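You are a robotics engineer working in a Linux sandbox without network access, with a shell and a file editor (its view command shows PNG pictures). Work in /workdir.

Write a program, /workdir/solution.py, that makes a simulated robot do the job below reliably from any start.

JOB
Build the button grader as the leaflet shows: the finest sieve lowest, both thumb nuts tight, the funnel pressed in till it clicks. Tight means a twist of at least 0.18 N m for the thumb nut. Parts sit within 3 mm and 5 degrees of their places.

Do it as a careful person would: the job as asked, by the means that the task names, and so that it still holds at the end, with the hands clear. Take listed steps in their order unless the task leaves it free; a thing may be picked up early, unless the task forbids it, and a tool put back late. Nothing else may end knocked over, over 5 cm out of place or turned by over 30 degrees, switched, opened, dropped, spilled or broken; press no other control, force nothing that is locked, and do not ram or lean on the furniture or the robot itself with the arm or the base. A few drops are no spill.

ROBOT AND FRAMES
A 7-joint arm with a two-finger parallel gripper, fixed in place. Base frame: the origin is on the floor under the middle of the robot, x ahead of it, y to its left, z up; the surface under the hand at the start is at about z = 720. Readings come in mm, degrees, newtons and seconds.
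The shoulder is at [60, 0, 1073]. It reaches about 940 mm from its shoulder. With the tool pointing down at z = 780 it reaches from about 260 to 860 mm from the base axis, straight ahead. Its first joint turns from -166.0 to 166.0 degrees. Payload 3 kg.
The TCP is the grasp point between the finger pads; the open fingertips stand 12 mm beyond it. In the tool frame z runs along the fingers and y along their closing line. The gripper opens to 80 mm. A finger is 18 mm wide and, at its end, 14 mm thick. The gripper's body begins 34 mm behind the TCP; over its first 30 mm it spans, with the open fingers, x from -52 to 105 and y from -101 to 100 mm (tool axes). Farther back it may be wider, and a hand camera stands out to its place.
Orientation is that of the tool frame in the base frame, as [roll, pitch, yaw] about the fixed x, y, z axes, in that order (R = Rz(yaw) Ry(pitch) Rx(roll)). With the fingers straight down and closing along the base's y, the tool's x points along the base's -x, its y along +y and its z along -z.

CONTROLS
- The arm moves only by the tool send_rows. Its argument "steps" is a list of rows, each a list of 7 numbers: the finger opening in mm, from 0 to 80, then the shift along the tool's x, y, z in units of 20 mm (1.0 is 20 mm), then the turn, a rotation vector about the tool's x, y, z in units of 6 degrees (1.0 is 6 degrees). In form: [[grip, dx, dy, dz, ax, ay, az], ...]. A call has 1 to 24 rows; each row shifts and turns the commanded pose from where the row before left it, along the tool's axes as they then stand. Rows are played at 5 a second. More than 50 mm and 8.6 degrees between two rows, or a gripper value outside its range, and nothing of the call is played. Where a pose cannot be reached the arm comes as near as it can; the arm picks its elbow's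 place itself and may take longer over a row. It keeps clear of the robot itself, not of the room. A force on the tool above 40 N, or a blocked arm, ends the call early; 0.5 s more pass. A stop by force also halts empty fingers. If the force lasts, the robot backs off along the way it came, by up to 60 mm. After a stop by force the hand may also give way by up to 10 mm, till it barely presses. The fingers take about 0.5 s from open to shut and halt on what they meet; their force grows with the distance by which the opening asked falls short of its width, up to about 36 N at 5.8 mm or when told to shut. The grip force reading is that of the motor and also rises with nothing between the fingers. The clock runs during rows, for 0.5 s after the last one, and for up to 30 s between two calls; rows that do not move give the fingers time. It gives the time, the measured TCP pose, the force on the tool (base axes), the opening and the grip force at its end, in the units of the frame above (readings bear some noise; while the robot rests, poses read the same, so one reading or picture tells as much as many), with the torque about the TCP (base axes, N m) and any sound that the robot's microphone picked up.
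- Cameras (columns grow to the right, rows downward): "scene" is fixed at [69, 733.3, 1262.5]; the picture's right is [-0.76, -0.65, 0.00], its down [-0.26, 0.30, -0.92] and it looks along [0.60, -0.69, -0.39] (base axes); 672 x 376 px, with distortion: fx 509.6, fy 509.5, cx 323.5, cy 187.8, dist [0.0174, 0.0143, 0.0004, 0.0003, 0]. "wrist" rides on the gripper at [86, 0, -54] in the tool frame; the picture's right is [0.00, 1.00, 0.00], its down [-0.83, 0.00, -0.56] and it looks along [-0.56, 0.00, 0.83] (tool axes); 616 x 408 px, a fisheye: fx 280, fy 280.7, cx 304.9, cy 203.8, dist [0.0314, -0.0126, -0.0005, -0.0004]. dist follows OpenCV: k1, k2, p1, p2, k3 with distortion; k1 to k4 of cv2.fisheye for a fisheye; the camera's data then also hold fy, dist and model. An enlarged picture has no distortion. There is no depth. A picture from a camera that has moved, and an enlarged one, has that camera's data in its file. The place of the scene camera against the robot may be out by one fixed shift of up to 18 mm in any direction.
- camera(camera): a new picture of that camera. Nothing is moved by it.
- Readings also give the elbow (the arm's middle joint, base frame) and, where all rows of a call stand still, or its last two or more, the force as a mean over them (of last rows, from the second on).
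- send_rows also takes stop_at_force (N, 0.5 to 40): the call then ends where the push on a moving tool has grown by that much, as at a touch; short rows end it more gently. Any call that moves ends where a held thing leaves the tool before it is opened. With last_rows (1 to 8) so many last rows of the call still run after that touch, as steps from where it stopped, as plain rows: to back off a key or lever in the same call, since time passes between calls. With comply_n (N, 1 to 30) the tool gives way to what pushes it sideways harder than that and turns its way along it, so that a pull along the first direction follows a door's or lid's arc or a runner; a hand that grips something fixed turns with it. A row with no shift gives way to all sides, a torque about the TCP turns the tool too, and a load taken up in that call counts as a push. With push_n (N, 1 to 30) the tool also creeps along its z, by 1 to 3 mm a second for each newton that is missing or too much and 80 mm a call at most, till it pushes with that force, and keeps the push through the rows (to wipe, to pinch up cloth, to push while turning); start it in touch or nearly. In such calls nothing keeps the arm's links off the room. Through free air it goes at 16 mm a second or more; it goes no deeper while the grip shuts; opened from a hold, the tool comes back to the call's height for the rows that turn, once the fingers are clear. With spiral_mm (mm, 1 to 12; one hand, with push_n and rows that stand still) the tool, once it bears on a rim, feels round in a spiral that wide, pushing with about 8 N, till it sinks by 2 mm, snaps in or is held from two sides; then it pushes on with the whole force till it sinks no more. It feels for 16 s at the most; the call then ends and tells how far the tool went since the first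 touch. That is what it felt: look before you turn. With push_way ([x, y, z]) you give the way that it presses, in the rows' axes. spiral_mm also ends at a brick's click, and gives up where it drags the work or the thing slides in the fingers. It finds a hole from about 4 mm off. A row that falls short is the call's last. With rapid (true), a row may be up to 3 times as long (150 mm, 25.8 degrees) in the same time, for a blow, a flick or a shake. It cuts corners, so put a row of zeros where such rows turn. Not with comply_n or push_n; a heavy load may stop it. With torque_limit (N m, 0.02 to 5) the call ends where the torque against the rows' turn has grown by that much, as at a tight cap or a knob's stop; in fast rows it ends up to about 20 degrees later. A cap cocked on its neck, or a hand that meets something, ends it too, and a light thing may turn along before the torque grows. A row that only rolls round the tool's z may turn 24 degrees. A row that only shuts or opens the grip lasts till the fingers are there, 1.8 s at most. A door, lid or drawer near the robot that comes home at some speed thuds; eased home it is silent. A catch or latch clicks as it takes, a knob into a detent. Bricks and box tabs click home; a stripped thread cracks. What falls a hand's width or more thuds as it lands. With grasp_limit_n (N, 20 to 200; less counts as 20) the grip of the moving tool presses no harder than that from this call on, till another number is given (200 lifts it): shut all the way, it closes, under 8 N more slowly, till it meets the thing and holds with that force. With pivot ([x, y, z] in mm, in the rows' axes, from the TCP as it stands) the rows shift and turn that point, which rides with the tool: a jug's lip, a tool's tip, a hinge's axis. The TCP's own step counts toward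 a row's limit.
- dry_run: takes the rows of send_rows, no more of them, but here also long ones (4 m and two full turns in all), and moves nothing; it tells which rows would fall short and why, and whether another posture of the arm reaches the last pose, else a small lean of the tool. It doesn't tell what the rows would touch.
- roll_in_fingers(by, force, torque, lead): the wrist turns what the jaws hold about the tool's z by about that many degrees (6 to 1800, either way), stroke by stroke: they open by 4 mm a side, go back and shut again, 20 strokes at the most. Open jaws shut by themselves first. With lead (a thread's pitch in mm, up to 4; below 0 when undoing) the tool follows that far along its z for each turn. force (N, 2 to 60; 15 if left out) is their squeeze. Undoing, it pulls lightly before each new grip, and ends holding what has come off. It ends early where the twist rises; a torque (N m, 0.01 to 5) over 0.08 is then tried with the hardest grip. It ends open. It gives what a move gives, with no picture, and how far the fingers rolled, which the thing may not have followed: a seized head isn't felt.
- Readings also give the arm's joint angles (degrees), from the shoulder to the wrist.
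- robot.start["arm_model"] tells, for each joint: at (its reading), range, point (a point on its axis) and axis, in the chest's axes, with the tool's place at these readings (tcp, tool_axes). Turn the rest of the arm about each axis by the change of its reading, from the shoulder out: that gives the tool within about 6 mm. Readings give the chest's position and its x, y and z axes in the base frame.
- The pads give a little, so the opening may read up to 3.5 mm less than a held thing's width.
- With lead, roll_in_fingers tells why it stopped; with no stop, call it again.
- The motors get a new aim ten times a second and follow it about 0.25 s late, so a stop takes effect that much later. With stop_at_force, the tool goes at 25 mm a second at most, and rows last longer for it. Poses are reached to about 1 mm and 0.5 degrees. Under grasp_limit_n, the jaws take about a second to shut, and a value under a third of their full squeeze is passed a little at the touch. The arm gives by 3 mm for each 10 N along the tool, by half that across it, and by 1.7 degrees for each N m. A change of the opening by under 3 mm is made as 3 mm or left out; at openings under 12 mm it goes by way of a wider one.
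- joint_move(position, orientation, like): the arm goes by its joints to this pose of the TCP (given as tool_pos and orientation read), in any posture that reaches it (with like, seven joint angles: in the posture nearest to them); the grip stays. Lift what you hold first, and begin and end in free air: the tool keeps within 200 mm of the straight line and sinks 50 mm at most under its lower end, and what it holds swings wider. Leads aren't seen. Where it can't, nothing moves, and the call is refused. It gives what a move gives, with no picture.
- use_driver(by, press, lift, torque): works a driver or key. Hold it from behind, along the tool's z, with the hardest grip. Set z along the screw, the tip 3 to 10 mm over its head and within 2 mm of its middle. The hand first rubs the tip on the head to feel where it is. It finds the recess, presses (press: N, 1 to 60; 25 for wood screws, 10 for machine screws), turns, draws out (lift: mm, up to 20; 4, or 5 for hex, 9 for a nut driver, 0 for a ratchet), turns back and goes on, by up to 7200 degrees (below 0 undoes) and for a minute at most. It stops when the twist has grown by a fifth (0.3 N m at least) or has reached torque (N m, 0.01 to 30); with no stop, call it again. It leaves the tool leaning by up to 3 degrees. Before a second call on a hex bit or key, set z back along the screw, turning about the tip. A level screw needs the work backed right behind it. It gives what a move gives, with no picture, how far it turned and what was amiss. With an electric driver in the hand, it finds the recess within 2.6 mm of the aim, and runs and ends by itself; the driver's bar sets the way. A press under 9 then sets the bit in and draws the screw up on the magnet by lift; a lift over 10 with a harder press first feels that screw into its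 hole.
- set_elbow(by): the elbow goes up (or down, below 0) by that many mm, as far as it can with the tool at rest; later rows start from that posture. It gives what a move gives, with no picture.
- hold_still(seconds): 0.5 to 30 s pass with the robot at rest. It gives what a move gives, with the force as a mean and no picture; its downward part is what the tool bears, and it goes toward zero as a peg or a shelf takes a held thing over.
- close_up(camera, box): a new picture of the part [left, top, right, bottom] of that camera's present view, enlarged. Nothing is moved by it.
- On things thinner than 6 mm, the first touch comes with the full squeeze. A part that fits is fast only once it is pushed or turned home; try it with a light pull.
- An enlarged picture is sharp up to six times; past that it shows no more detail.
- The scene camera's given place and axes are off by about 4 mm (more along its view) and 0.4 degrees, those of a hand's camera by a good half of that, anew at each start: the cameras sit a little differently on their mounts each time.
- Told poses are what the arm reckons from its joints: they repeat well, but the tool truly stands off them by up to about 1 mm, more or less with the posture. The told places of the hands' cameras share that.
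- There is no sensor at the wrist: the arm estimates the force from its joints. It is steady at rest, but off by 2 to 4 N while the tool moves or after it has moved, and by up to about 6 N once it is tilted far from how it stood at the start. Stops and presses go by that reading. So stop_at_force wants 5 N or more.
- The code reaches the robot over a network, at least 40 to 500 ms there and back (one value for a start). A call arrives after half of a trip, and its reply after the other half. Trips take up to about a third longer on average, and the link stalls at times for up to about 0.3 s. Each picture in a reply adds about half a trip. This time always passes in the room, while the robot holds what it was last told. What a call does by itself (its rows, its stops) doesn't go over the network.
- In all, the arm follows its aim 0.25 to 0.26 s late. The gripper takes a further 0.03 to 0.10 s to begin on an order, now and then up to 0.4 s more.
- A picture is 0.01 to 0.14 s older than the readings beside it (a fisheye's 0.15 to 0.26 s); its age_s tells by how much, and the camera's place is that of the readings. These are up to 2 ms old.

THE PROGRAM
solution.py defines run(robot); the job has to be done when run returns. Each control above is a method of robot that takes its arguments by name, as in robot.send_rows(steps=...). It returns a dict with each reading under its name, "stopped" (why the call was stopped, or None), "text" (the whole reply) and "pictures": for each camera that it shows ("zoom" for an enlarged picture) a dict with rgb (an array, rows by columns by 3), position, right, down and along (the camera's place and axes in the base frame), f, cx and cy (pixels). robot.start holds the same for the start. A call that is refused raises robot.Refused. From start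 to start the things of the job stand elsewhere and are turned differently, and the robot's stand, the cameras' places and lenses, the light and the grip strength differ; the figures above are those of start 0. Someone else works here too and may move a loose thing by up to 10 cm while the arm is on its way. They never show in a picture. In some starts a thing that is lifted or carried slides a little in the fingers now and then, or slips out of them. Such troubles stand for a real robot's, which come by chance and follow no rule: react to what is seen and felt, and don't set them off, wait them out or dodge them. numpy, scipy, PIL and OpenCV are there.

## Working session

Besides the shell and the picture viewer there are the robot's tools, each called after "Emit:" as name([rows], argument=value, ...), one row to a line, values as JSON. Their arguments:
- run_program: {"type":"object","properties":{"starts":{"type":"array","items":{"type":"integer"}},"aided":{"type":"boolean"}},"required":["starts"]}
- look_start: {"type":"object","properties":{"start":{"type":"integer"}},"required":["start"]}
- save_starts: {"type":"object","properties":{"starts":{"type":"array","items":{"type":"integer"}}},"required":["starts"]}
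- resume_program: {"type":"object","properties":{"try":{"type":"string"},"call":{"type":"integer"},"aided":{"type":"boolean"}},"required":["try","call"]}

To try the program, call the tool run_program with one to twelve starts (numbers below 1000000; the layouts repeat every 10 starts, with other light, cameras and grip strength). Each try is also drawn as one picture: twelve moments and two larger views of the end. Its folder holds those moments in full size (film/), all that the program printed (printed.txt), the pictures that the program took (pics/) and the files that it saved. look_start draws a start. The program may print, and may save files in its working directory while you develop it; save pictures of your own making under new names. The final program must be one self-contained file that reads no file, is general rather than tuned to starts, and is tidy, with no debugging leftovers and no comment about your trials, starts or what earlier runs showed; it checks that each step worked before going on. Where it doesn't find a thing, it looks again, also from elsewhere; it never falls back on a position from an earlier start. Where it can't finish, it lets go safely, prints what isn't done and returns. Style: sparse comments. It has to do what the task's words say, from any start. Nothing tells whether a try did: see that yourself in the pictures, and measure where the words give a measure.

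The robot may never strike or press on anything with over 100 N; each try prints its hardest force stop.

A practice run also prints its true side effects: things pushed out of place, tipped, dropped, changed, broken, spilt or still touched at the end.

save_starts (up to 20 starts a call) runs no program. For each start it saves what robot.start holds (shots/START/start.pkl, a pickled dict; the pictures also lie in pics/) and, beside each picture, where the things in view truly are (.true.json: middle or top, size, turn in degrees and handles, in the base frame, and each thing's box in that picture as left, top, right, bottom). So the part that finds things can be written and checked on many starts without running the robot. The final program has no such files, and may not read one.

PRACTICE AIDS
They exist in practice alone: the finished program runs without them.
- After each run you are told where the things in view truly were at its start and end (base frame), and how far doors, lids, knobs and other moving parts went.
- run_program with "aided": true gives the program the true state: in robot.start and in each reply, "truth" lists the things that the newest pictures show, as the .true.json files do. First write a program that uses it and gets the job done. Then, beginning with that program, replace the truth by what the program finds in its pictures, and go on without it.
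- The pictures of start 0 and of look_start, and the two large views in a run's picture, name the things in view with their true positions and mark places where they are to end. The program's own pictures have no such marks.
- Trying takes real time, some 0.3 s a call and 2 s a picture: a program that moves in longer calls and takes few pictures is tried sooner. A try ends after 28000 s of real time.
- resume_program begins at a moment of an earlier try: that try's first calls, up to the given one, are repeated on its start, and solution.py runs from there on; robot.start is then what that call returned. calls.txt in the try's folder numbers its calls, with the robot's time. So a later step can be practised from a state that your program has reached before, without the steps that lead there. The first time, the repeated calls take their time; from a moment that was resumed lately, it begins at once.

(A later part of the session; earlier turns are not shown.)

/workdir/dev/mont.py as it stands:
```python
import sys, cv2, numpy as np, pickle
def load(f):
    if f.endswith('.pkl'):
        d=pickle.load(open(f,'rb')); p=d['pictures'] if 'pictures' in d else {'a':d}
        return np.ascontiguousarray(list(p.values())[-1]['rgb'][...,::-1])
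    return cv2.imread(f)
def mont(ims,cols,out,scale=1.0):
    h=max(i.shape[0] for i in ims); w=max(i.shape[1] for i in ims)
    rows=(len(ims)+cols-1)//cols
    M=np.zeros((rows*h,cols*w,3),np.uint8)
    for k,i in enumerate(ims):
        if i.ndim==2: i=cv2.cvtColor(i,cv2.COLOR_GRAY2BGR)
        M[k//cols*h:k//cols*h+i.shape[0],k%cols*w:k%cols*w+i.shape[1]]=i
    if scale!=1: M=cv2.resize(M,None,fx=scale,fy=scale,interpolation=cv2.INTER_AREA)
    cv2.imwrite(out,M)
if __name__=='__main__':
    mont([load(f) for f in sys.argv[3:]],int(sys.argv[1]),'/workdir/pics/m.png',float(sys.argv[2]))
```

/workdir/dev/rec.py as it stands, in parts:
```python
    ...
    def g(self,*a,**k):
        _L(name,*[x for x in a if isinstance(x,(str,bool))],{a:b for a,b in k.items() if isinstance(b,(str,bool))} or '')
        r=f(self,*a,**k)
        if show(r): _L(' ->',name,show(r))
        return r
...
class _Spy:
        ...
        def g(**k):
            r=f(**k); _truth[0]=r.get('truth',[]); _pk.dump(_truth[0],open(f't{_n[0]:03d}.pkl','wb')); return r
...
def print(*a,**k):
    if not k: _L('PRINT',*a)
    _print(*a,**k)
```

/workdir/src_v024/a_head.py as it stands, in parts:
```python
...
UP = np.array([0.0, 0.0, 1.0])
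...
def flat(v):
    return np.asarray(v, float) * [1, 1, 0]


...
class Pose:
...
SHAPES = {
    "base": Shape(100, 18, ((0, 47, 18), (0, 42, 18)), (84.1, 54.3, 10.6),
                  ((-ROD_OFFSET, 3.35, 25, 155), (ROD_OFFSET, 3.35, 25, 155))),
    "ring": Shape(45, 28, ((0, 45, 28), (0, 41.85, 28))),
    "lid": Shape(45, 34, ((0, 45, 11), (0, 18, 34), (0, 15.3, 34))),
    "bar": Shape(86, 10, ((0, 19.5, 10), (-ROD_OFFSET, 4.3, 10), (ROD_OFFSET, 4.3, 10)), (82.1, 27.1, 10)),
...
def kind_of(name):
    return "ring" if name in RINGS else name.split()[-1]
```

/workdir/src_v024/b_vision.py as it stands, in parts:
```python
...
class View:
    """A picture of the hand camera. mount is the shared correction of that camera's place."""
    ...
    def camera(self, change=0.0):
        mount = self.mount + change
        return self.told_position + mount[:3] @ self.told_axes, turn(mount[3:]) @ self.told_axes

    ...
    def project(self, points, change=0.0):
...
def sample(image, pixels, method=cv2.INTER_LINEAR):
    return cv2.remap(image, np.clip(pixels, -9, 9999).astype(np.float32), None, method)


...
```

Emit:
run_program(starts=[40,41,42,43,44,45,46,47,48,49,50,53], aided=true)

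```text
start 40: the program ran to its end; ended at 628 s after 413 calls; force stops 0; side effects: none; picture: runs/025_start40/film.png
truly, at the start (base frame, mm): catch pan middle [799.0, 272.0, 734.0], turned -90.0 degrees; blue sieve middle [566.0, -15.0, 734.0], turned 178.0 degrees; green sieve middle [498.0, 150.0, 734.0], turned -178.0 degrees; yellow sieve middle [765.0, -236.0, 734.0], turned 99.0 degrees; orange sieve middle [589.0, 264.0, 734.0], turned -88.0 degrees; red sieve middle [693.0, -58.0, 734.0], turned -159.0 degrees; sieve lid middle [700.0, 393.0, 737.0], turned 105.0 degrees; clamp bar middle [820.0, 114.0, 725.0], turned -89.0 degrees; thumb nut middle [811.0, -72.0, 727.0], turned -84.0 degrees; thumb nut middle [625.0, 168.0, 727.0], turned 87.0 degrees; funnel middle [486.0, -185.0, 741.0], turned 29.0 degrees
truly, at the end (base frame, mm): catch pan middle [695.0, 110.0, 746.0], turned -6.0 degrees; blue sieve middle [695.0, 110.0, 768.0], turned 118.0 degrees; green sieve middle [695.0, 110.0, 790.0], turned 105.0 degrees; yellow sieve middle [695.0, 110.0, 812.0], turned 52.0 degrees; orange sieve middle [694.0, 110.0, 834.0], turned 178.0 degrees; red sieve middle [694.0, 110.0, 856.0], turned -159.0 degrees; sieve lid middle [694.0, 109.0, 881.0], turned 83.0 degrees; clamp bar middle [694.0, 109.0, 882.0], turned -90.0 degrees; thumb nut middle [762.0, -106.0, 727.0], turned -172.0 degrees; thumb nut middle [393.0, 125.0, 727.0], turned 29.0 degrees; funnel middle [510.0, -220.0, 741.0], turned -90.0 degrees
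truly, parts that move: top chest drawer slides from 0 (shut) to 313 (open) mm: 0 at the start, 0 to 0 on the way, 0 at the end

start 41: the program ran to its end; ended at 688 s after 432 calls; force stops 0; side effects: none; picture: runs/025_start41/film.png
truly, at the start (base frame, mm): catch pan middle [540.0, -238.0, 734.0], turned -58.0 degrees; blue sieve middle [559.0, -445.0, 734.0], turned -40.0 degrees; green sieve middle [461.0, 72.0, 734.0], turned -127.0 degrees; yellow sieve middle [712.0, -530.0, 734.0], turned 73.0 degrees; orange sieve middle [465.0, -97.0, 734.0], turned -98.0 degrees; red sieve middle [687.0, -396.0, 734.0], turned -93.0 degrees; sieve lid middle [655.0, 42.0, 737.0], turned -106.0 degrees; clamp bar middle [788.0, -223.0, 725.0], turned 95.0 degrees; thumb nut middle [666.0, -55.0, 727.0], turned 5.0 degrees; thumb nut middle [742.0, -82.0, 727.0], turned -66.0 degrees; funnel middle [500.0, -578.0, 741.0], turned -78.0 degrees; button centre middle [610.0, 145.0, 725.0], turned -90.0 degrees; button back middle [610.0, 205.0, 744.0], turned -90.0 degrees
truly, at the end (base frame, mm): catch pan middle [644.0, -241.0, 746.0], turned -89.0 degrees; blue sieve middle [644.0, -241.0, 768.0], turned -57.0 degrees; green sieve middle [645.0, -241.0, 790.0], turned 167.0 degrees; yellow sieve middle [645.0, -240.0, 812.0], turned 74.0 degrees; orange sieve middle [645.0, -240.0, 834.0], turned -140.0 degrees; red sieve middle [645.0, -240.0, 856.0], turned -155.0 degrees; sieve lid middle [645.0, -240.0, 881.0], turned -131.0 degrees; clamp bar middle [645.0, -241.0, 881.0], turned 90.0 degrees; thumb nut middle [649.0, 177.0, 733.0], turned 46.0 degrees; thumb nut middle [814.0, -123.0, 727.0], turned -44.0 degrees; funnel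 middle [457.0, -392.0, 741.0], turned -82.0 degrees; leaflet middle [946.0, -222.0, 853.0], turned -91.0 degrees
truly, parts that move: top chest drawer slides from 0 (shut) to 313 (open) mm: 0 at the start, 0 to 0 on the way, 0 at the end

start 42: the program ran to its end; ended at 707 s after 469 calls; force stops 0; side effects: none; picture: runs/025_start42/film.png
truly, at the start (base frame, mm): catch pan middle [743.0, 315.0, 734.0], turned -84.0 degrees; blue sieve middle [524.0, -73.0, 734.0], turned 53.0 degrees; green sieve middle [422.0, 373.0, 734.0], turned 116.0 degrees; yellow sieve middle [698.0, -112.0, 734.0], turned -130.0 degrees; orange sieve middle [610.0, 378.0, 734.0], turned -64.0 degrees; red sieve middle [525.0, 152.0, 734.0], turned -105.0 degrees; sieve lid middle [775.0, 453.0, 737.0], turned -104.0 degrees; clamp bar middle [768.0, 154.0, 725.0], turned -85.0 degrees; thumb nut middle [605.0, 474.0, 727.0], turned 134.0 degrees; thumb nut middle [596.0, 57.0, 727.0], turned -74.0 degrees; funnel middle [668.0, 51.0, 741.0], turned 2.0 degrees
truly, at the end (base frame, mm): catch pan middle [646.0, 160.0, 746.0], turned 66.0 degrees; blue sieve middle [646.0, 160.0, 768.0], turned 4.0 degrees; green sieve middle [646.0, 160.0, 790.0], turned 10.0 degrees; yellow sieve middle [646.0, 160.0, 812.0], turned 171.0 degrees; orange sieve middle [646.0, 160.0, 834.0], turned -165.0 degrees; red sieve middle [399.0, 120.0, 734.0], turned -86.0 degrees; sieve lid middle [721.0, 294.0, 737.0], turned -100.0 degrees; clamp bar middle [478.0, 103.0, 725.0], turned 93.0 degrees; thumb nut middle [314.0, 531.0, 727.0], turned 54.0 degrees; thumb nut middle [521.0, 45.0, 733.0], turned -177.0 degrees; funnel middle [643.0, 14.0, 742.0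], turned -105.0 degrees; leaflet middle [928.0, 108.0, 853.0], turned -92.0 degrees

start 43: the program ran to its end; ended at 544 s after 365 calls; force stops 0; side effects: gr nut0 on the floor; picture: runs/025_start43/film.png
truly, at the start (base frame, mm): catch pan middle [750.0, 273.0, 734.0], turned -90.0 degrees; blue sieve middle [463.0, -9.0, 734.0], turned 47.0 degrees; green sieve middle [445.0, 291.0, 734.0], turned 96.0 degrees; yellow sieve middle [782.0, -174.0, 734.0], turned -91.0 degrees; orange sieve middle [553.0, 150.0, 734.0], turned -90.0 degrees; red sieve middle [741.0, -40.0, 734.0], turned 119.0 degrees; sieve lid middle [762.0, 383.0, 737.0], turned 88.0 degrees; clamp bar middle [824.0, 130.0, 725.0], turned -89.0 degrees; thumb nut middle [552.0, 239.0, 727.0], turned 32.0 degrees; thumb nut middle [569.0, 47.0, 727.0], turned 73.0 degrees; funnel middle [645.0, -191.0, 741.0], turned -85.0 degrees
truly, at the end (base frame, mm): catch pan middle [696.0, 109.0, 746.0], turned -113.0 degrees; blue sieve middle [696.0, 109.0, 768.0], turned -10.0 degrees; green sieve middle [696.0, 109.0, 790.0], turned -1.0 degrees; yellow sieve middle [696.0, 109.0, 812.0], turned -146.0 degrees; orange sieve middle [696.0, 109.0, 834.0], turned -175.0 degrees; red sieve middle [696.0, 109.0, 856.0], turned -175.0 degrees; sieve lid middle [778.0, 159.0, 737.0], turned -65.0 degrees; clamp bar middle [852.0, 125.0, 725.0], turned -107.0 degrees; thumb nut middle [309.0, 129.0, 733.0], turned 144.0 degrees; funnel middle [667.0, -69.0, 742.0], turned -51.0 degrees; leaflet middle [998.0, 105.0, 853.0], turned -90.0 degrees

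start 44: the program ran to its end; ended at 809 s after 548 calls; force stops 0; side effects: none; picture: runs/025_start44/film.png
truly, at the start (base frame, mm): catch pan middle [230.0, 718.0, 734.0], turned 179.0 degrees; blue sieve middle [458.0, 745.0, 734.0], turned 4.0 degrees; green sieve middle [88.0, 597.0, 734.0], turned -93.0 degrees; yellow sieve middle [682.0, 484.0, 734.0], turned -121.0 degrees; orange sieve middle [206.0, 528.0, 734.0], turned -5.0 degrees; red sieve middle [622.0, 636.0, 734.0], turned -48.0 degrees; sieve lid middle [97.0, 764.0, 737.0], turned 28.0 degrees; clamp bar middle [362.0, 478.0, 725.0], turned 125.0 degrees; thumb nut middle [263.0, 804.0, 727.0], turned -142.0 degrees; thumb nut middle [501.0, 624.0, 727.0], turned 121.0 degrees; funnel middle [558.0, 504.0, 741.0], turned -170.0 degrees
truly, at the end (base frame, mm): catch pan middle [391.0, 646.0, 746.0], turned 164.0 degrees; blue sieve middle [391.0, 646.0, 768.0], turned -134.0 degrees; green sieve middle [391.0, 646.0, 790.0], turned -150.0 degrees; yellow sieve middle [391.0, 646.0, 812.0], turned -128.0 degrees; orange sieve middle [390.0, 645.0, 834.0], turned -60.0 degrees; red sieve middle [390.0, 645.0, 856.0], turned 20.0 degrees; sieve lid middle [242.0, 757.0, 737.0], turned 33.0 degrees; clamp bar middle [247.0, 619.0, 725.0], turned 126.0 degrees; thumb nut middle [281.0, 680.0, 727.0], turned 171.0 degrees; thumb nut middle [576.0, 277.0, 727.0], turned -40.0 degrees; funnel middle [589.0, 337.0, 742.0], turned -138.0 degrees; leaflet middle [390.0, 941.0, 853.0], turned 0.0 degrees
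orange sieve it is not where it was

start 45: the program ran to its end; ended at 829 s after 527 calls; force stops 0; side effects: none; picture: runs/025_start45/film.png
truly, at the start (base frame, mm): catch pan middle [560.0, 443.0, 734.0], turned 30.0 degrees; blue sieve middle [570.0, 143.0, 734.0], turned 15.0 degrees; green sieve middle [324.0, 446.0, 734.0], turned -104.0 degrees; yellow sieve middle [884.0, 129.0, 734.0], turned -73.0 degrees; orange sieve middle [487.0, 269.0, 734.0], turned 8.0 degrees; red sieve middle [758.0, 227.0, 734.0], turned -20.0 degrees; sieve lid middle [528.0, 589.0, 737.0], turned -133.0 degrees; clamp bar middle [737.0, 412.0, 725.0], turned -48.0 degrees; thumb nut middle [383.0, 350.0, 727.0], turned -128.0 degrees; thumb nut middle [696.0, 131.0, 727.0], turned 21.0 degrees; funnel middle [733.0, -62.0, 741.0], turned 122.0 degrees
truly, at the end (base frame, mm): catch pan middle [661.0, 322.0, 746.0], turned 17.0 degrees; blue sieve middle [661.0, 321.0, 768.0], turned -17.0 degrees; green sieve middle [661.0, 321.0, 790.0], turned -179.0 degrees; yellow sieve middle [661.0, 321.0, 812.0], turned -52.0 degrees; orange sieve middle [661.0, 321.0, 834.0], turned -40.0 degrees; red sieve middle [660.0, 320.0, 856.0], turned -44.0 degrees; sieve lid middle [611.0, 458.0, 737.0], turned -146.0 degrees; clamp bar middle [685.0, 414.0, 734.0], turned 2.0 degrees; thumb nut middle [580.0, 376.0, 730.0], turned -38.0 degrees; thumb nut middle [733.0, 176.0, 727.0], turned -34.0 degrees; funnel middle [674.0, 99.0, 741.0], turned 142.0 degrees; leaflet middle [844.0, 534.0, 853.0], turned -44.0 degrees

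start 46: the program ran to its end; ended at 602 s after 425 calls; force stops 0; side effects: none; picture: runs/025_start46/film.png
truly, at the start (base frame, mm): catch pan middle [484.0, 589.0, 734.0], turned -42.0 degrees; blue sieve middle [478.0, 259.0, 734.0], turned 125.0 degrees; green sieve middle [241.0, 556.0, 734.0], turned -122.0 degrees; yellow sieve middle [866.0, 272.0, 734.0], turned 120.0 degrees; orange sieve middle [380.0, 477.0, 734.0], turned -142.0 degrees; red sieve middle [735.0, 310.0, 734.0], turned 48.0 degrees; sieve lid middle [429.0, 720.0, 737.0], turned 60.0 degrees; clamp bar middle [646.0, 527.0, 725.0], turned -47.0 degrees; thumb nut middle [393.0, 351.0, 727.0], turned 32.0 degrees; thumb nut middle [470.0, 406.0, 727.0], turned 77.0 degrees; funnel middle [757.0, 152.0, 741.0], turned -160.0 degrees
truly, at the end (base frame, mm): catch pan middle [556.0, 427.0, 746.0], turned -63.0 degrees; blue sieve middle [488.0, 267.0, 734.0], turned 60.0 degrees; green sieve middle [308.0, 541.0, 734.0], turned -137.0 degrees; yellow sieve middle [638.0, 374.0, 744.0], turned 83.0 degrees; orange sieve middle [275.0, 457.0, 734.0], turned 59.0 degrees; red sieve middle [586.0, 397.0, 777.0], turned 29.0 degrees; sieve lid middle [633.0, 745.0, 739.0], turned -112.0 degrees; clamp bar middle [646.0, 527.0, 725.0], turned -47.0 degrees; thumb nut middle [571.0, 432.0, 743.0], turned 15.0 degrees; thumb nut middle [525.0, 502.0, 738.0], turned 131.0 degrees; funnel middle [673.0, 545.0, 750.0], turned -67.0 degrees; leaflet middle [812.0, 581.0, 853.0], turned -44.0 degrees
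truly, parts that move: top chest drawer slides from 0 (shut) to 313 (open) mm: 0 at the start, 0 to 0 on the way, 0 at the end

start 47: the program ran to its end; ended at 636 s after 427 calls; force stops 0; side effects: none; picture: runs/025_start47/film.png
truly, at the start (base frame, mm): catch pan middle [503.0, 466.0, 734.0], turned -38.0 degrees; blue sieve middle [695.0, 193.0, 734.0], turned -56.0 degrees; green sieve middle [341.0, 456.0, 734.0], turned -144.0 degrees; yellow sieve middle [854.0, 175.0, 734.0], turned -48.0 degrees; orange sieve middle [454.0, 264.0, 734.0], turned 108.0 degrees; red sieve middle [772.0, 343.0, 734.0], turned 47.0 degrees; sieve lid middle [439.0, 605.0, 737.0], turned -38.0 degrees; clamp bar middle [654.0, 510.0, 725.0], turned -25.0 degrees; thumb nut middle [582.0, 627.0, 727.0], turned -72.0 degrees; thumb nut middle [560.0, 217.0, 727.0], turned -15.0 degrees; funnel middle [736.0, 87.0, 741.0], turned -133.0 degrees
truly, at the end (base frame, mm): catch pan middle [625.0, 357.0, 746.0], turned -69.0 degrees; blue sieve middle [625.0, 357.0, 768.0], turned -88.0 degrees; green sieve middle [625.0, 357.0, 790.0], turned 146.0 degrees; yellow sieve middle [625.0, 357.0, 812.0], turned -73.0 degrees; orange sieve middle [626.0, 358.0, 834.0], turned 61.0 degrees; red sieve middle [626.0, 358.0, 856.0], turned -6.0 degrees; sieve lid middle [626.0, 358.0, 881.0], turned -62.0 degrees; clamp bar middle [780.0, 442.0, 725.0], turned -44.0 degrees; thumb nut middle [547.0, 465.0, 727.0], turned 137.0 degrees; funnel middle [745.0, 105.0, 741.0], turned 161.0 degrees; leaflet middle [863.0, 539.0, 853.0], turned -44.0 degrees
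truly, parts that move: top chest drawer slides from 0 (shut) to 313 (open) mm: 0 at the start, 0 to 0 on the way, 0 at the end

start 48: the program ran to its end; ended at 602 s after 419 calls; force stops 0; side effects: none; picture: runs/025_start48/film.png
truly, at the start (base frame, mm): catch pan middle [119.0, 734.0, 734.0], turned 9.0 degrees; blue sieve middle [265.0, 542.0, 734.0], turned -21.0 degrees; green sieve middle [8.0, 559.0, 734.0], turned -76.0 degrees; yellow sieve middle [633.0, 462.0, 734.0], turned -98.0 degrees; orange sieve middle [138.0, 609.0, 734.0], turned 1.0 degrees; red sieve middle [483.0, 662.0, 734.0], turned -9.0 degrees; sieve lid middle [-9.0, 741.0, 737.0], turned -96.0 degrees; clamp bar middle [298.0, 764.0, 725.0], turned -8.0 degrees; thumb nut middle [100.0, 487.0, 727.0], turned 16.0 degrees; thumb nut middle [384.0, 538.0, 727.0], turned -177.0 degrees; funnel middle [389.0, 384.0, 741.0], turned 105.0 degrees
truly, at the end (base frame, mm): catch pan middle [289.0, 644.0, 746.0], turned 175.0 degrees; blue sieve middle [289.0, 644.0, 768.0], turned -59.0 degrees; green sieve middle [289.0, 644.0, 790.0], turned -141.0 degrees; yellow sieve middle [289.0, 644.0, 812.0], turned -111.0 degrees; orange sieve middle [290.0, 644.0, 834.0], turned -49.0 degrees; red sieve middle [290.0, 644.0, 856.0], turned -6.0 degrees; sieve lid middle [290.0, 645.0, 881.0], turned -122.0 degrees; clamp bar middle [291.0, 645.0, 882.0], turned 0.0 degrees; thumb nut middle [193.0, 649.0, 729.0], turned -37.0 degrees; thumb nut middle [570.0, 594.0, 733.0], turned -7.0 degrees; funnel middle [317.0, 510.0, 742.0], turned 43.0 degrees; leaflet middle [318.0, 940.0, 853.0], turned -2.0 degrees

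start 49: the program ran to its end; ended at 723 s after 491 calls; force stops 0; side effects: none; picture: runs/025_start49/film.png
truly, at the start (base frame, mm): catch pan middle [590.0, 201.0, 734.0], turned -85.0 degrees; blue sieve middle [596.0, 73.0, 734.0], turned -128.0 degrees; green sieve middle [529.0, 489.0, 734.0], turned 20.0 degrees; yellow sieve middle [791.0, -117.0, 734.0], turned -76.0 degrees; orange sieve middle [638.0, 354.0, 734.0], turned 12.0 degrees; red sieve middle [747.0, 72.0, 734.0], turned 131.0 degrees; sieve lid middle [738.0, 505.0, 737.0], turned -79.0 degrees; clamp bar middle [799.0, 257.0, 725.0], turned 111.0 degrees; thumb nut middle [843.0, 104.0, 727.0], turned 95.0 degrees; thumb nut middle [693.0, -63.0, 727.0], turned -53.0 degrees; funnel middle [448.0, -23.0, 741.0], turned -66.0 degrees
truly, at the end (base frame, mm): catch pan middle [694.0, 211.0, 746.0], turned -154.0 degrees; blue sieve middle [694.0, 211.0, 768.0], turned 163.0 degrees; green sieve middle [694.0, 211.0, 790.0], turned -88.0 degrees; yellow sieve middle [694.0, 211.0, 812.0], turned -132.0 degrees; orange sieve middle [694.0, 210.0, 834.0], turned -87.0 degrees; red sieve middle [695.0, 210.0, 856.0], turned -173.0 degrees; sieve lid middle [695.0, 210.0, 881.0], turned -98.0 degrees; clamp bar middle [804.0, 342.0, 731.0], turned 20.0 degrees; thumb nut middle [680.0, 52.0, 727.0], turned 20.0 degrees; thumb nut middle [679.0, 79.0, 727.0], turned -152.0 degrees; funnel middle [637.0, 106.0, 742.0], turned -23.0 degrees; leaflet middle [988.0, 134.0, 853.0], turned -92.0 degrees
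truly, parts that move: top chest drawer slides from 0 (shut) to 313 (open) mm: 0 at the start, 0 to 0 on the way, 0 at the end

start 50: the program ran to its end; ended at 835 s after 589 calls; force stops 0; side effects: none; picture: runs/025_start50/film.png
truly, at the start (base frame, mm): catch pan middle [799.0, 272.0, 734.0], turned -90.0 degrees; blue sieve middle [566.0, -15.0, 734.0], turned 178.0 degrees; green sieve middle [498.0, 150.0, 734.0], turned -178.0 degrees; yellow sieve middle [765.0, -236.0, 734.0], turned 99.0 degrees; orange sieve middle [589.0, 264.0, 734.0], turned -88.0 degrees; red sieve middle [693.0, -58.0, 734.0], turned -159.0 degrees; sieve lid middle [700.0, 393.0, 737.0], turned 105.0 degrees; clamp bar middle [820.0, 114.0, 725.0], turned -89.0 degrees; thumb nut middle [811.0, -72.0, 727.0], turned -84.0 degrees; thumb nut middle [625.0, 168.0, 727.0], turned 87.0 degrees; funnel middle [486.0, -185.0, 741.0], turned 29.0 degrees
truly, at the end (base frame, mm): catch pan middle [696.0, 109.0, 746.0], turned -5.0 degrees; blue sieve middle [696.0, 109.0, 768.0], turned 121.0 degrees; green sieve middle [695.0, 110.0, 790.0], turned 104.0 degrees; yellow sieve middle [695.0, 110.0, 812.0], turned 54.0 degrees; orange sieve middle [695.0, 110.0, 834.0], turned 177.0 degrees; red sieve middle [694.0, 109.0, 856.0], turned -160.0 degrees; sieve lid middle [688.0, 102.0, 865.0], turned -94.0 degrees; clamp bar middle [749.0, 224.0, 731.0], turned -34.0 degrees; thumb nut middle [678.0, -43.0, 727.0], turned -177.0 degrees; thumb nut middle [626.0, 195.0, 733.0], turned 77.0 degrees; funnel middle [620.0, -101.0, 742.0], turned 64.0 degrees
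truly, parts that move: top chest drawer slides from 0 (shut) to 313 (open) mm: 0 at the start, 0 to 0 on the way, 0 at the end

start 53: the program ran to its end; ended at 808 s after 452 calls; force stops 0; side effects: none; picture: runs/025_start53/film.png
truly, at the start (base frame, mm): catch pan middle [750.0, 273.0, 734.0], turned -90.0 degrees; blue sieve middle [463.0, -10.0, 734.0], turned 47.0 degrees; green sieve middle [445.0, 290.0, 734.0], turned 96.0 degrees; yellow sieve middle [782.0, -175.0, 734.0], turned -91.0 degrees; orange sieve middle [553.0, 149.0, 734.0], turned -90.0 degrees; red sieve middle [741.0, -41.0, 734.0], turned 119.0 degrees; sieve lid middle [763.0, 383.0, 737.0], turned 88.0 degrees; clamp bar middle [824.0, 130.0, 725.0], turned -89.0 degrees; thumb nut middle [552.0, 238.0, 727.0], turned 32.0 degrees; thumb nut middle [569.0, 47.0, 727.0], turned 73.0 degrees; funnel middle [645.0, -191.0, 741.0], turned -85.0 degrees
truly, at the end (base frame, mm): catch pan middle [695.0, 109.0, 746.0], turned -112.0 degrees; blue sieve middle [695.0, 109.0, 768.0], turned -8.0 degrees; green sieve middle [695.0, 109.0, 790.0], turned 0.0 degrees; yellow sieve middle [695.0, 109.0, 812.0], turned -146.0 degrees; orange sieve middle [695.0, 109.0, 834.0], turned -174.0 degrees; red sieve middle [695.0, 109.0, 856.0], turned -167.0 degrees; sieve lid middle [695.0, 109.0, 881.0], turned 70.0 degrees; clamp bar middle [695.0, 110.0, 881.0], turned -90.0 degrees; thumb nut middle [560.0, 71.0, 727.0], turned 50.0 degrees; thumb nut middle [678.0, 35.0, 892.0], turned 147.0 degrees; funnel middle [757.0, -69.0, 741.0], turned -139.0 degrees; leaflet middle [998.0, 104.0, 853.0], turned -90.0 degrees
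red sieve it is not where it was
```

```bash
cd /workdir; grep -h "^DROP\|^FAIL" /dev/null; for f in runs/025_start*/log.txt; do grep "^DROP\|^FAIL" $f | sed "s/^DROP/${f:14:2}/; s/\.0//g; s/thumb //; s/'//g"; done | sort -k3,3 -s | cut -c1-150
```

```text
FAIL clamp bar it is not where it was
FAIL clamp bar the hand met something on its way down
46 0 blue sieve k 1 from [532. 360. 940.] base dist 72 ([503, 280, 734], tilt, 0, [720, 748], ran, 85)
46 1 blue sieve k 1 from [540. 370. 939.] base dist 60 ([488, 267, 734], tilt, 0, [720, 748], ran, 116)
42 3 clamp bar k 5 from [638. 175. 940.] base dist 16 ([503, 152, 725], tilt, 0, [720, 730], ran, 137)
42 4 clamp bar k 5 from [590. 159. 939.] base dist 55 ([479, 103, 725], tilt, 0, [720, 730], ran, 124)
44 2 clamp bar k 6 from [380. 567. 939.] base dist 79 ([247, 619, 725], tilt, 180, [720, 730], ran, 143)
45 2 clamp bar k 6 from [655. 340. 939.] base dist 19 ([685, 415, 734], tilt, 174, [720, 748], ran, 81)
47 0 clamp bar k 7 from [632. 380. 939.] base dist 24 ([659, 465, 725], tilt, 0, [720, 730], ran, 89)
47 1 clamp bar k 7 from [626. 357. 939.] base dist 0 ([780, 442, 725], tilt, 0, [720, 730], ran, 176)
49 0 clamp bar k 7 from [713. 262. 940.] base dist 55 ([804, 342, 731], tilt, 6, [720, 742], ran, 121)
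50 1 clamp bar k 6 from [703. 129. 939.] base dist 21 ([832, 360, 725], tilt, 0, [720, 730], ran, 264)
50 2 clamp bar k 6 from [726. 192. 939.] base dist 88 ([749, 224, 731], tilt, 13, [720, 742], ran, 40)
40 0 first nut k 8 from [690.  48. 939.] base dist 61 ([811, -72, 727], tilt, 0, [720, 734], ran, 171)
40 1 first nut k 8 from [739. -45. 940.] base dist 161 ([762, -106, 727], tilt, 0, [720, 734], ran, 65)
41 0 first nut k 8 from [ 665. -205.  939.] base dist 40 ([742, -82, 727], tilt, 0, [720, 734], ran, 145)
41 1 first nut k 8 from [ 686. -238.  939.] base dist 42 ([814, -123, 727], tilt, 0, [720, 734], ran, 172)
42 5 first nut k 5 from [639.  88. 939.] base dist 73 ([521, 45, 733], tilt, 90, [715, 752], ran, 126)
43 2 first nut k 6 from [683.  65. 938.] base dist 46 ([569, 47, 727], tilt, 0, [720, 734], ran, 116)
43 3 first nut k 6 from [694.  42. 939.] base dist 68 ([309, 129, 733], tilt, 90, [716, 750], ran, 395)
44 3 first nut k 6 from [385. 604. 938.] base dist 41 ([263, 804, 727], tilt, 0, [720, 734], ran, 234)
44 4 first nut k 6 from [322. 645. 939.] base dist 67 ([281, 680, 727], tilt, 180, [720, 734], ran, 54)
45 3 first nut k 6 from [709. 249. 938.] base dist 87 ([708, 191, 727], tilt, 0, [720, 734], ran, 58)
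45 4 first nut k 6 from [711. 265. 939.] base dist 76 ([725, 212, 727], tilt, 0, [720, 734], ran, 55)
46 7 first nut k 1 from [552. 443. 939.] base dist 15 ([525, 502, 738], tilt, 0, [731, 745], ran, 65)
48 0 first nut k 8 from [156. 570. 938.] base dist 154 ([117, 516, 727], tilt, 0, [720, 734], ran, 66)
48 1 first nut k 8 from [222. 645. 940.] base dist 68 ([193, 649, 729], tilt, 24, [716, 743], ran, 29)
49 1 first nut k 7 from [696. 142. 938.] base dist 68 ([700, 108, 727], tilt, 0, [720, 734], ran, 34)
49 2 first nut k 7 from [694. 134. 939.] base dist 76 ([678, 77, 727], tilt, 0, [720, 734], ran, 59)
50 3 first nut k 6 from [709.  24. 939.] base dist 87 ([742, -19, 727], tilt, 0, [720, 734], ran, 54)
50 4 first nut k 6 from [695.  42. 940.] base dist 68 ([700, 7, 727], tilt, 0, [720, 734], ran, 35)
53 0 first nut k 8 from [684.  67. 938.] base dist 45 ([569, 44, 727], tilt, 0, [720, 734], ran, 117)
53 1 first nut k 8 from [694.  41. 940.] base dist 69 ([678, 35, 892], tilt, 1, [885, 899], ran, 17)
40 2 funnel k 8 from [588. -94. 938.] base dist 230 ([510, -220, 741], tilt, 180, [720, 763], ran, 148)
41 2 funnel k 8 from [ 570. -470.  940.] base dist 241 ([544, -516, 741], tilt, 0, [720, 763], ran, 53)
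41 3 funnel k 8 from [ 618. -356.  938.] base dist 120 ([602, -410, 741], tilt, 0, [720, 763], ran, 56)
41 4 funnel k 8 from [ 641. -264.  939.] base dist 24 ([457, -392, 741], tilt, 180, [720, 763], ran, 224)
42 7 funnel k 5 from [649.  83. 939.] base dist 77 ([643, 14, 742], tilt, 64, [696, 788], ran, 70)
43 4 funnel k 6 from [696.  32. 940.] base dist 78 ([667, -69, 742], tilt, 64, [696, 788], ran, 105)
44 5 funnel k 6 from [479. 581. 939.] base dist 110 ([531, 533, 741], tilt, 0, [720, 763], ran, 71)
44 6 funnel k 6 from [454. 602. 938.] base dist 77 ([503, 561, 741], tilt, 0, [720, 763], ran, 64)
44 7 funnel k 6 from [442. 611. 939.] base dist 62 ([589, 337, 742], tilt, 64, [696, 788], ran, 311)
45 7 funnel k 6 from [702. 224. 940.] base dist 106 ([674, 99, 741], tilt, 180, [720, 763], ran, 128)
46 9 funnel k 1 from [647. 338. 938.] base dist 129 ([683, 293, 741], tilt, 0, [720, 763], ran, 58)
46 10 funnel k 1 from [555. 429. 939.] base dist 1 ([673, 545, 750], tilt, 72, [705, 795], ran, 165)
47 4 funnel k 7 from [679. 265. 939.] base dist 106 ([745, 105, 741], tilt, 180, [720, 763], ran, 173)
48 3 funnel k 8 from [354. 527. 940.] base dist 134 ([370, 479, 741], tilt, 0, [720, 763], ran, 50)
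48 4 funnel k 8 from [328. 583. 940.] base dist 72 ([317, 510, 742], tilt, 64, [703, 781], ran, 74)
49 5 funnel k 7 from [692. 202. 938.] base dist 9 ([637, 106, 742], tilt, 64, [700, 783], ran, 110)
50 7 funnel k 6 from [617. -56. 939.] base dist 183 ([620, -101, 742], tilt, 64, [696, 788], ran, 45)
53 2 funnel k 8 from [694.   7. 940.] base dist 104 ([757, -69, 741], tilt, 180, [720, 763], ran, 99)
46 2 green sieve k 1 from [330. 544. 939.] base dist 253 ([316, 532, 744], tilt, 16, [717, 771], ran, 18)
FAIL second nut it is not where it was
FAIL second nut it is not where it was
FAIL second nut it is not where it was
FAIL second nut it is not where it was
FAIL first nut it slipped out of the fingers
FAIL second nut it is not where it was
46 4 orange sieve k 1 from [487. 459. 939.] base dist 74 ([275, 457, 734], tilt, 180, [720, 748], ran, 212)
42 0 red sieve k 5 from [591. 158. 939.] base dist 54 ([415, 125, 734], tilt, 180, [720, 748], ran, 179)
46 5 red sieve k 1 from [597. 411. 939.] base dist 46 ([587, 397, 778], tilt, 12, [752, 804], ran, 17)
42 6 second nut k 5 from [645. 229. 938.] base dist 68 ([521, 45, 733], tilt, 90, [715, 752], ran, 222)
45 5 second nut k 6 from [604. 371. 940.] base dist 75 ([552, 376, 727], tilt, 0, [720, 734], ran, 53)
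45 6 second nut k 6 from [614. 370. 939.] base dist 68 ([580, 376, 730], tilt, 24, [717, 742], ran, 34)
46 8 second nut k 1 from [507. 476. 939.] base dist 68 ([525, 502, 738], tilt, 0, [731, 745], ran, 32)
47 2 second nut k 7 from [576. 506. 938.] base dist 157 ([529, 493, 727], tilt, 0, [720, 734], ran, 49)
47 3 second nut k 7 from [573. 412. 938.] base dist 76 ([547, 465, 727], tilt, 0, [720, 734], ran, 59)
48 2 second nut k 8 from [361. 639. 938.] base dist 71 ([193, 649, 729], tilt, 24, [716, 743], ran, 168)
49 3 second nut k 7 from [773. 124. 939.] base dist 115 ([790, 64, 727], tilt, 0, [720, 734], ran, 63)
49 4 second nut k 7 from [723. 178. 939.] base dist 42 ([678, 79, 727], tilt, 0, [720, 734], ran, 109)
50 5 second nut k 6 from [673. 177. 940.] base dist 71 ([624, 176, 727], tilt, 0, [720, 734], ran, 49)
50 6 second nut k 6 from [696. 178. 940.] base dist 68 ([626, 195, 733], tilt, 90, [715, 751], ran, 72)
42 1 sieve lid k 5 from [740. 329. 940.] base dist 194 ([757, 375, 737], tilt, 0, [720, 754], ran, 49)
42 2 sieve lid k 5 from [685. 219. 939.] base dist 71 ([721, 294, 737], tilt, 0, [720, 754], ran, 83)
43 0 sieve lid k 6 from [715. 154. 939.] base dist 49 ([759, 245, 737], tilt, 0, [720, 754], ran, 101)
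43 1 sieve lid k 6 from [699. 117. 939.] base dist 8 ([778, 159, 737], tilt, 180, [720, 754], ran, 90)
44 0 sieve lid k 6 from [252. 720. 939.] base dist 157 ([186, 746, 737], tilt, 0, [720, 754], ran, 71)
44 1 sieve lid k 6 from [326. 685. 938.] base dist 75 ([273, 713, 742], tilt, 8, [716, 768], ran, 60)
45 0 sieve lid k 6 from [599. 482. 940.] base dist 172 ([566, 536, 737], tilt, 0, [720, 754], ran, 63)
45 1 sieve lid k 6 from [639. 395. 940.] base dist 77 ([612, 457, 737], tilt, 0, [720, 754], ran, 67)
46 6 sieve lid k 1 from [554. 428. 938.] base dist 1 ([633, 745, 739], tilt, 2, [719, 758], ran, 326)
50 0 sieve lid k 6 from [696. 110. 940.] base dist 1 ([688, 102, 865], tilt, 180, [848, 882], ran, 11)
46 3 yellow sieve k 1 from [563. 427. 939.] base dist 8 ([637, 386, 744], tilt, 17, [714, 775], ran, 85)
```

```bash
cd /workdir; cat > dev/crop.py <<'E'
import sys,pickle,numpy as np,cv2
sys.path.insert(0,'/workdir/dev')
from mont import mont
exec(''.join(open(f).read() for f in sorted(__import__('glob').glob('/workdir/src/[a-z]_*.py'))))
def view(run,tag):
    d=pickle.load(open(f'/workdir/runs/{run}/v{tag:03d}.pkl','rb'))
    return View(d['pictures']['w'],Pose(np.array(d['tool_pos']),Rotation.from_euler('xyz',d['orientation'],degrees=True).as_matrix()),d['gripper_width'],d['mount'])
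def drop(s,n,run='025'):
    d=pickle.load(open(f'/workdir/runs/{run}_start{s}/snap_drop{n}.pkl','rb'))
    d['V']=[view(f'{run}_start{s}',t) for t in d['views']]
    T={}
    for t in d['views']:
        try: L=pickle.load(open(f'/workdir/runs/{run}_start{s}/t{t:03d}.pkl','rb'))
        except FileNotFoundError: continue
        for x in L: T[(x['name'],tuple(np.round(np.array(x['centre'])/25)))]=x
    name=d['name']; c=[t for t in T.values() if t['name']==name or 'nut' in name and 'nut' in t['name']]
    known=[Pose(*p).p for p in list(d['loose'].values())+list(d['seated'].values())]
    if 'nut' in name: c=[t for t in c if all(np.linalg.norm(t['centre']-k-UP*7)>8 for k in known)] 
    d['t']=min(c,key=lambda t:np.linalg.norm(flat(t['centre']-d['lost']))) if c else None
    return d
if __name__=='__main__':
    ims=[]
    for a in sys.argv[1:]:
        d=drop(*map(int,a.split(':'))); c=np.array(d['t']['centre']); out=[]
        for v in d['V']:
            px=v.project(c); r=v.f[0]*SHAPES[kind_of(d['name'])].radius*1.7/np.linalg.norm(c-v.camera()[0])
            if sample(v.open,px[None,None])[0,0]>.9:
                out.append((r,cv2.resize(cv2.getRectSubPix(np.ascontiguousarray(v.rgb[...,::-1]),(int(2*r),int(2*r)),tuple(map(float,px))),(300,300),interpolation=cv2.INTER_CUBIC)))
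        out=[o[1] for o in sorted(out,key=lambda o:-o[0])[:2]]; ims+=out+[np.zeros((300,300,3),np.uint8)]*(2-len(out))
    mont(ims,4,'/workdir/pics/m.png')
E
python dev/crop.py 44:4 45:2 47:4 42:7 50:6 42:0 43:1 49:5
```

```text
(no output)
```

View /workdir/pics/m.png

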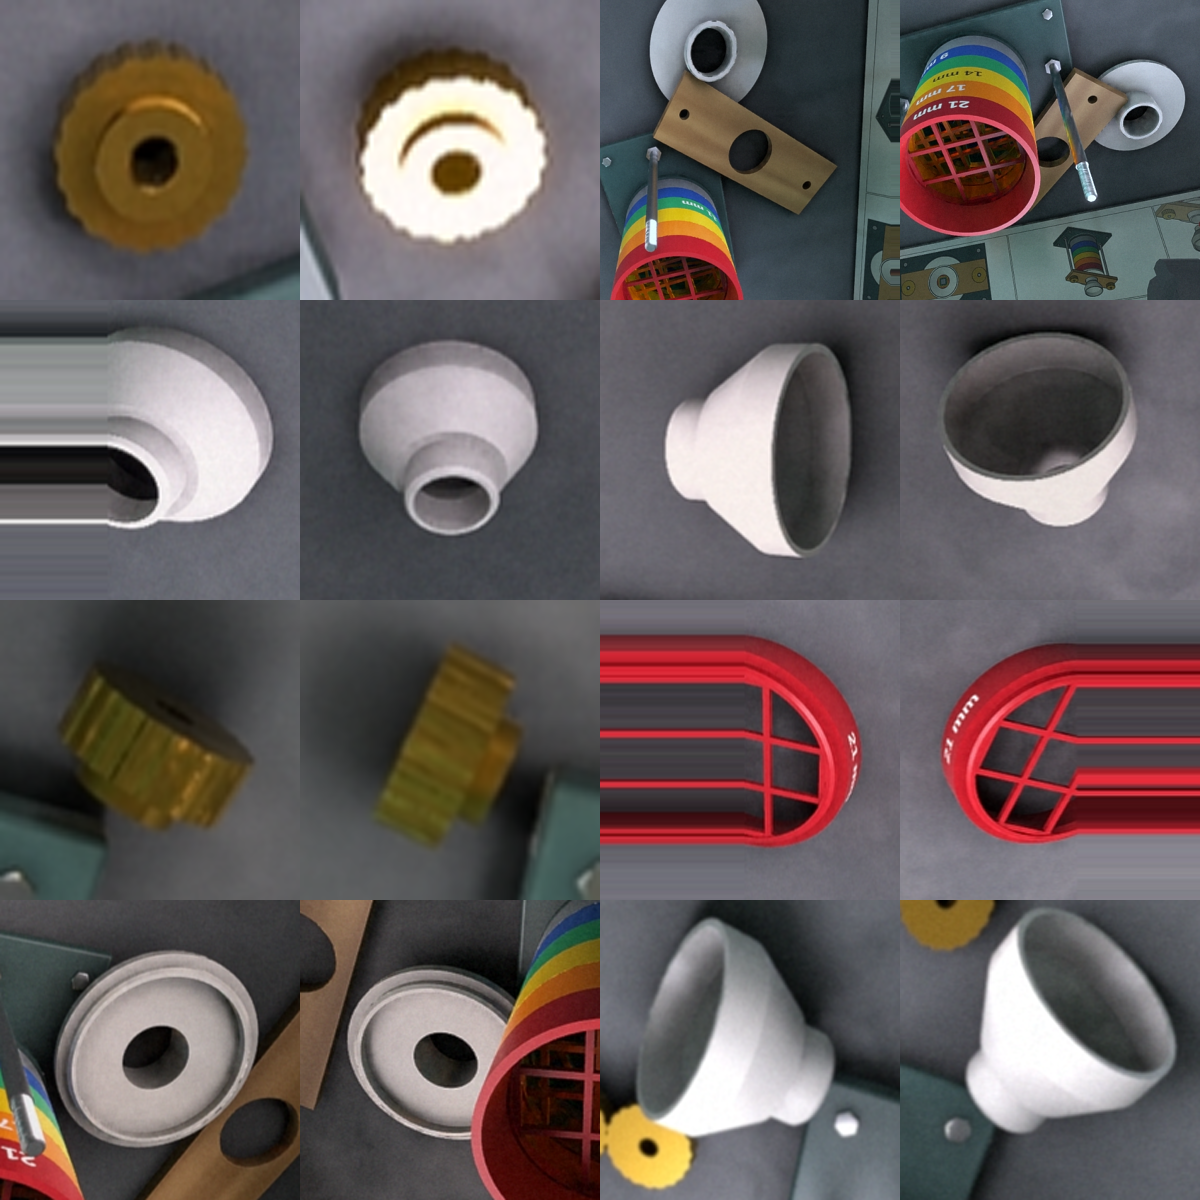

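```bash
cd /workdir; python - <<'E'
import glob,re,numpy as np,collections
np.set_printoptions(precision=2,suppress=True,linewidth=170)
import pickle
from scipy.spatial.transform import Rotation
R=collections.defaultdict(list)
for f in glob.glob('runs/02[245]_start*/fit*.pkl'):
    tags,kind,(p0,R0),spread,pivot,s,(p,Rm)=pickle.load(open(f,'rb'))
    if kind=='base': continue
    d=R0.T@(p-p0); r=Rotation.from_matrix(R0.T@Rm).as_rotvec(degrees=True)
    cls='seat' if tuple(spread[:3])==(1.5,1.5,2.5) else 'table' if tuple(spread[:3])==(3,3,0) else 'hand'
    if cls=='seat' and kind=='nut' and '022' in f: continue
    R[cls,kind].append((s,np.hypot(*d[:2]),d[2],np.hypot(*r[:2]),abs(r[2])))
for k in sorted(R):
    a=np.array(R[k]); g=a[a[:,0]>.4]
    print(k,len(a),'scores',np.sort(a[:,0])[:8],'\n    xy max',np.sort(g[:,1])[-3:],'z',np.sort(g[:,2])[[0,1,-2,-1]],'tilt',np.sort(g[:,3])[-3:],'yaw',g[:,4].max().round(1))
E
```

```text
('hand', 'bar') 55 scores [0.62 0.7  0.7  0.71 0.72 0.72 0.72 0.73] 
    xy max [3.71 3.77 4.24] z [-7.38 -5.66  1.24  2.31] tilt [3.8  3.86 3.93] yaw 3.1
('hand', 'funnel') 19 scores [0.12 0.13 0.77 0.78 0.79 0.8  0.81 0.83] 
    xy max [1.24 1.61 1.83] z [-0.79 -0.24  0.93  0.96] tilt [0.46 0.46 0.69] yaw 0.0
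('hand', 'lid') 28 scores [0.53 0.55 0.56 0.56 0.57 0.58 0.59 0.59] 
    xy max [1.89 2.19 3.42] z [-1.13 -1.09  1.27  1.82] tilt [1.19 5.62 5.66] yaw 0.0
('hand', 'nut') 173 scores [0.2  0.49 0.53 0.54 0.55 0.55 0.55 0.56] 
    xy max [2.02 2.05 2.2 ] z [-0.84 -0.78  1.87  2.4 ] tilt [3.38 3.46 5.87] yaw 0.0
('hand', 'ring') 204 scores [0.52 0.65 0.65 0.66 0.67 0.68 0.69 0.7 ] 
    xy max [3.43 3.54 3.61] z [-9.61 -9.35 -0.75 -0.72] tilt [4.42 4.48 4.55] yaw 0.0
('seat', 'bar') 26 scores [0.59 0.65 0.66 0.66 0.66 0.67 0.67 0.67] 
    xy max [0.84 0.88 1.07] z [-1.98 -1.82  1.17  1.45] tilt [1.42 1.6  1.82] yaw 0.3
('seat', 'funnel') 15 scores [0.69 0.69 0.71 0.71 0.72 0.73 0.73 0.74] 
    xy max [1.71 1.8  1.83] z [-0.69 -0.41  0.77  0.78] tilt [0.4  0.59 1.02] yaw 0.0
('seat', 'lid') 28 scores [0.54 0.59 0.59 0.59 0.59 0.6  0.6  0.6 ] 
    xy max [1.37 1.7  1.92] z [-1.31 -1.1   1.47  1.64] tilt [1.08 1.1  1.18] yaw 0.0
('seat', 'nut') 24 scores [0.46 0.49 0.49 0.52 0.52 0.53 0.54 0.54] 
    xy max [1.47 1.5  1.76] z [-0.69 -0.16  2.29  3.19] tilt [1.59 1.68 1.86] yaw 0.0
('seat', 'ring') 200 scores [0.69 0.7  0.71 0.72 0.72 0.72 0.73 0.73] 
    xy max [2.52 2.93 3.24] z [-0.84 -0.78  1.61  1.63] tilt [0.34 0.36 0.37] yaw 0.0
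('table', 'bar') 69 scores [0.06 0.07 0.74 0.76 0.76 0.78 0.78 0.78] 
    xy max [2.19 2.21 2.78] z [0. 0. 0. 0.] tilt [0. 0. 0.] yaw 1.0
('table', 'funnel') 36 scores [0.49 0.51 0.51 0.52 0.54 0.55 0.56 0.59] 
    xy max [3.63 3.8  4.31] z [0. 0. 0. 0.] tilt [0. 0. 0.] yaw 0.0
('table', 'lid') 43 scores [0.42 0.44 0.45 0.46 0.48 0.5  0.52 0.54] 
    xy max [3.04 3.12 3.18] z [0. 0. 0. 0.] tilt [0. 0. 0.] yaw 0.0
('table', 'nut') 142 scores [0.   0.01 0.01 0.02 0.05 0.06 0.42 0.45] 
    xy max [2.15 2.23 2.95] z [0. 0. 0. 0.] tilt [0. 0. 0.] yaw 0.0
('table', 'ring') 217 scores [0.02 0.05 0.06 0.06 0.09 0.1  0.46 0.47] 
    xy max [4.88 4.98 5.03] z [0. 0. 0. 0.] tilt [0. 0. 0.] yaw 0.0
```

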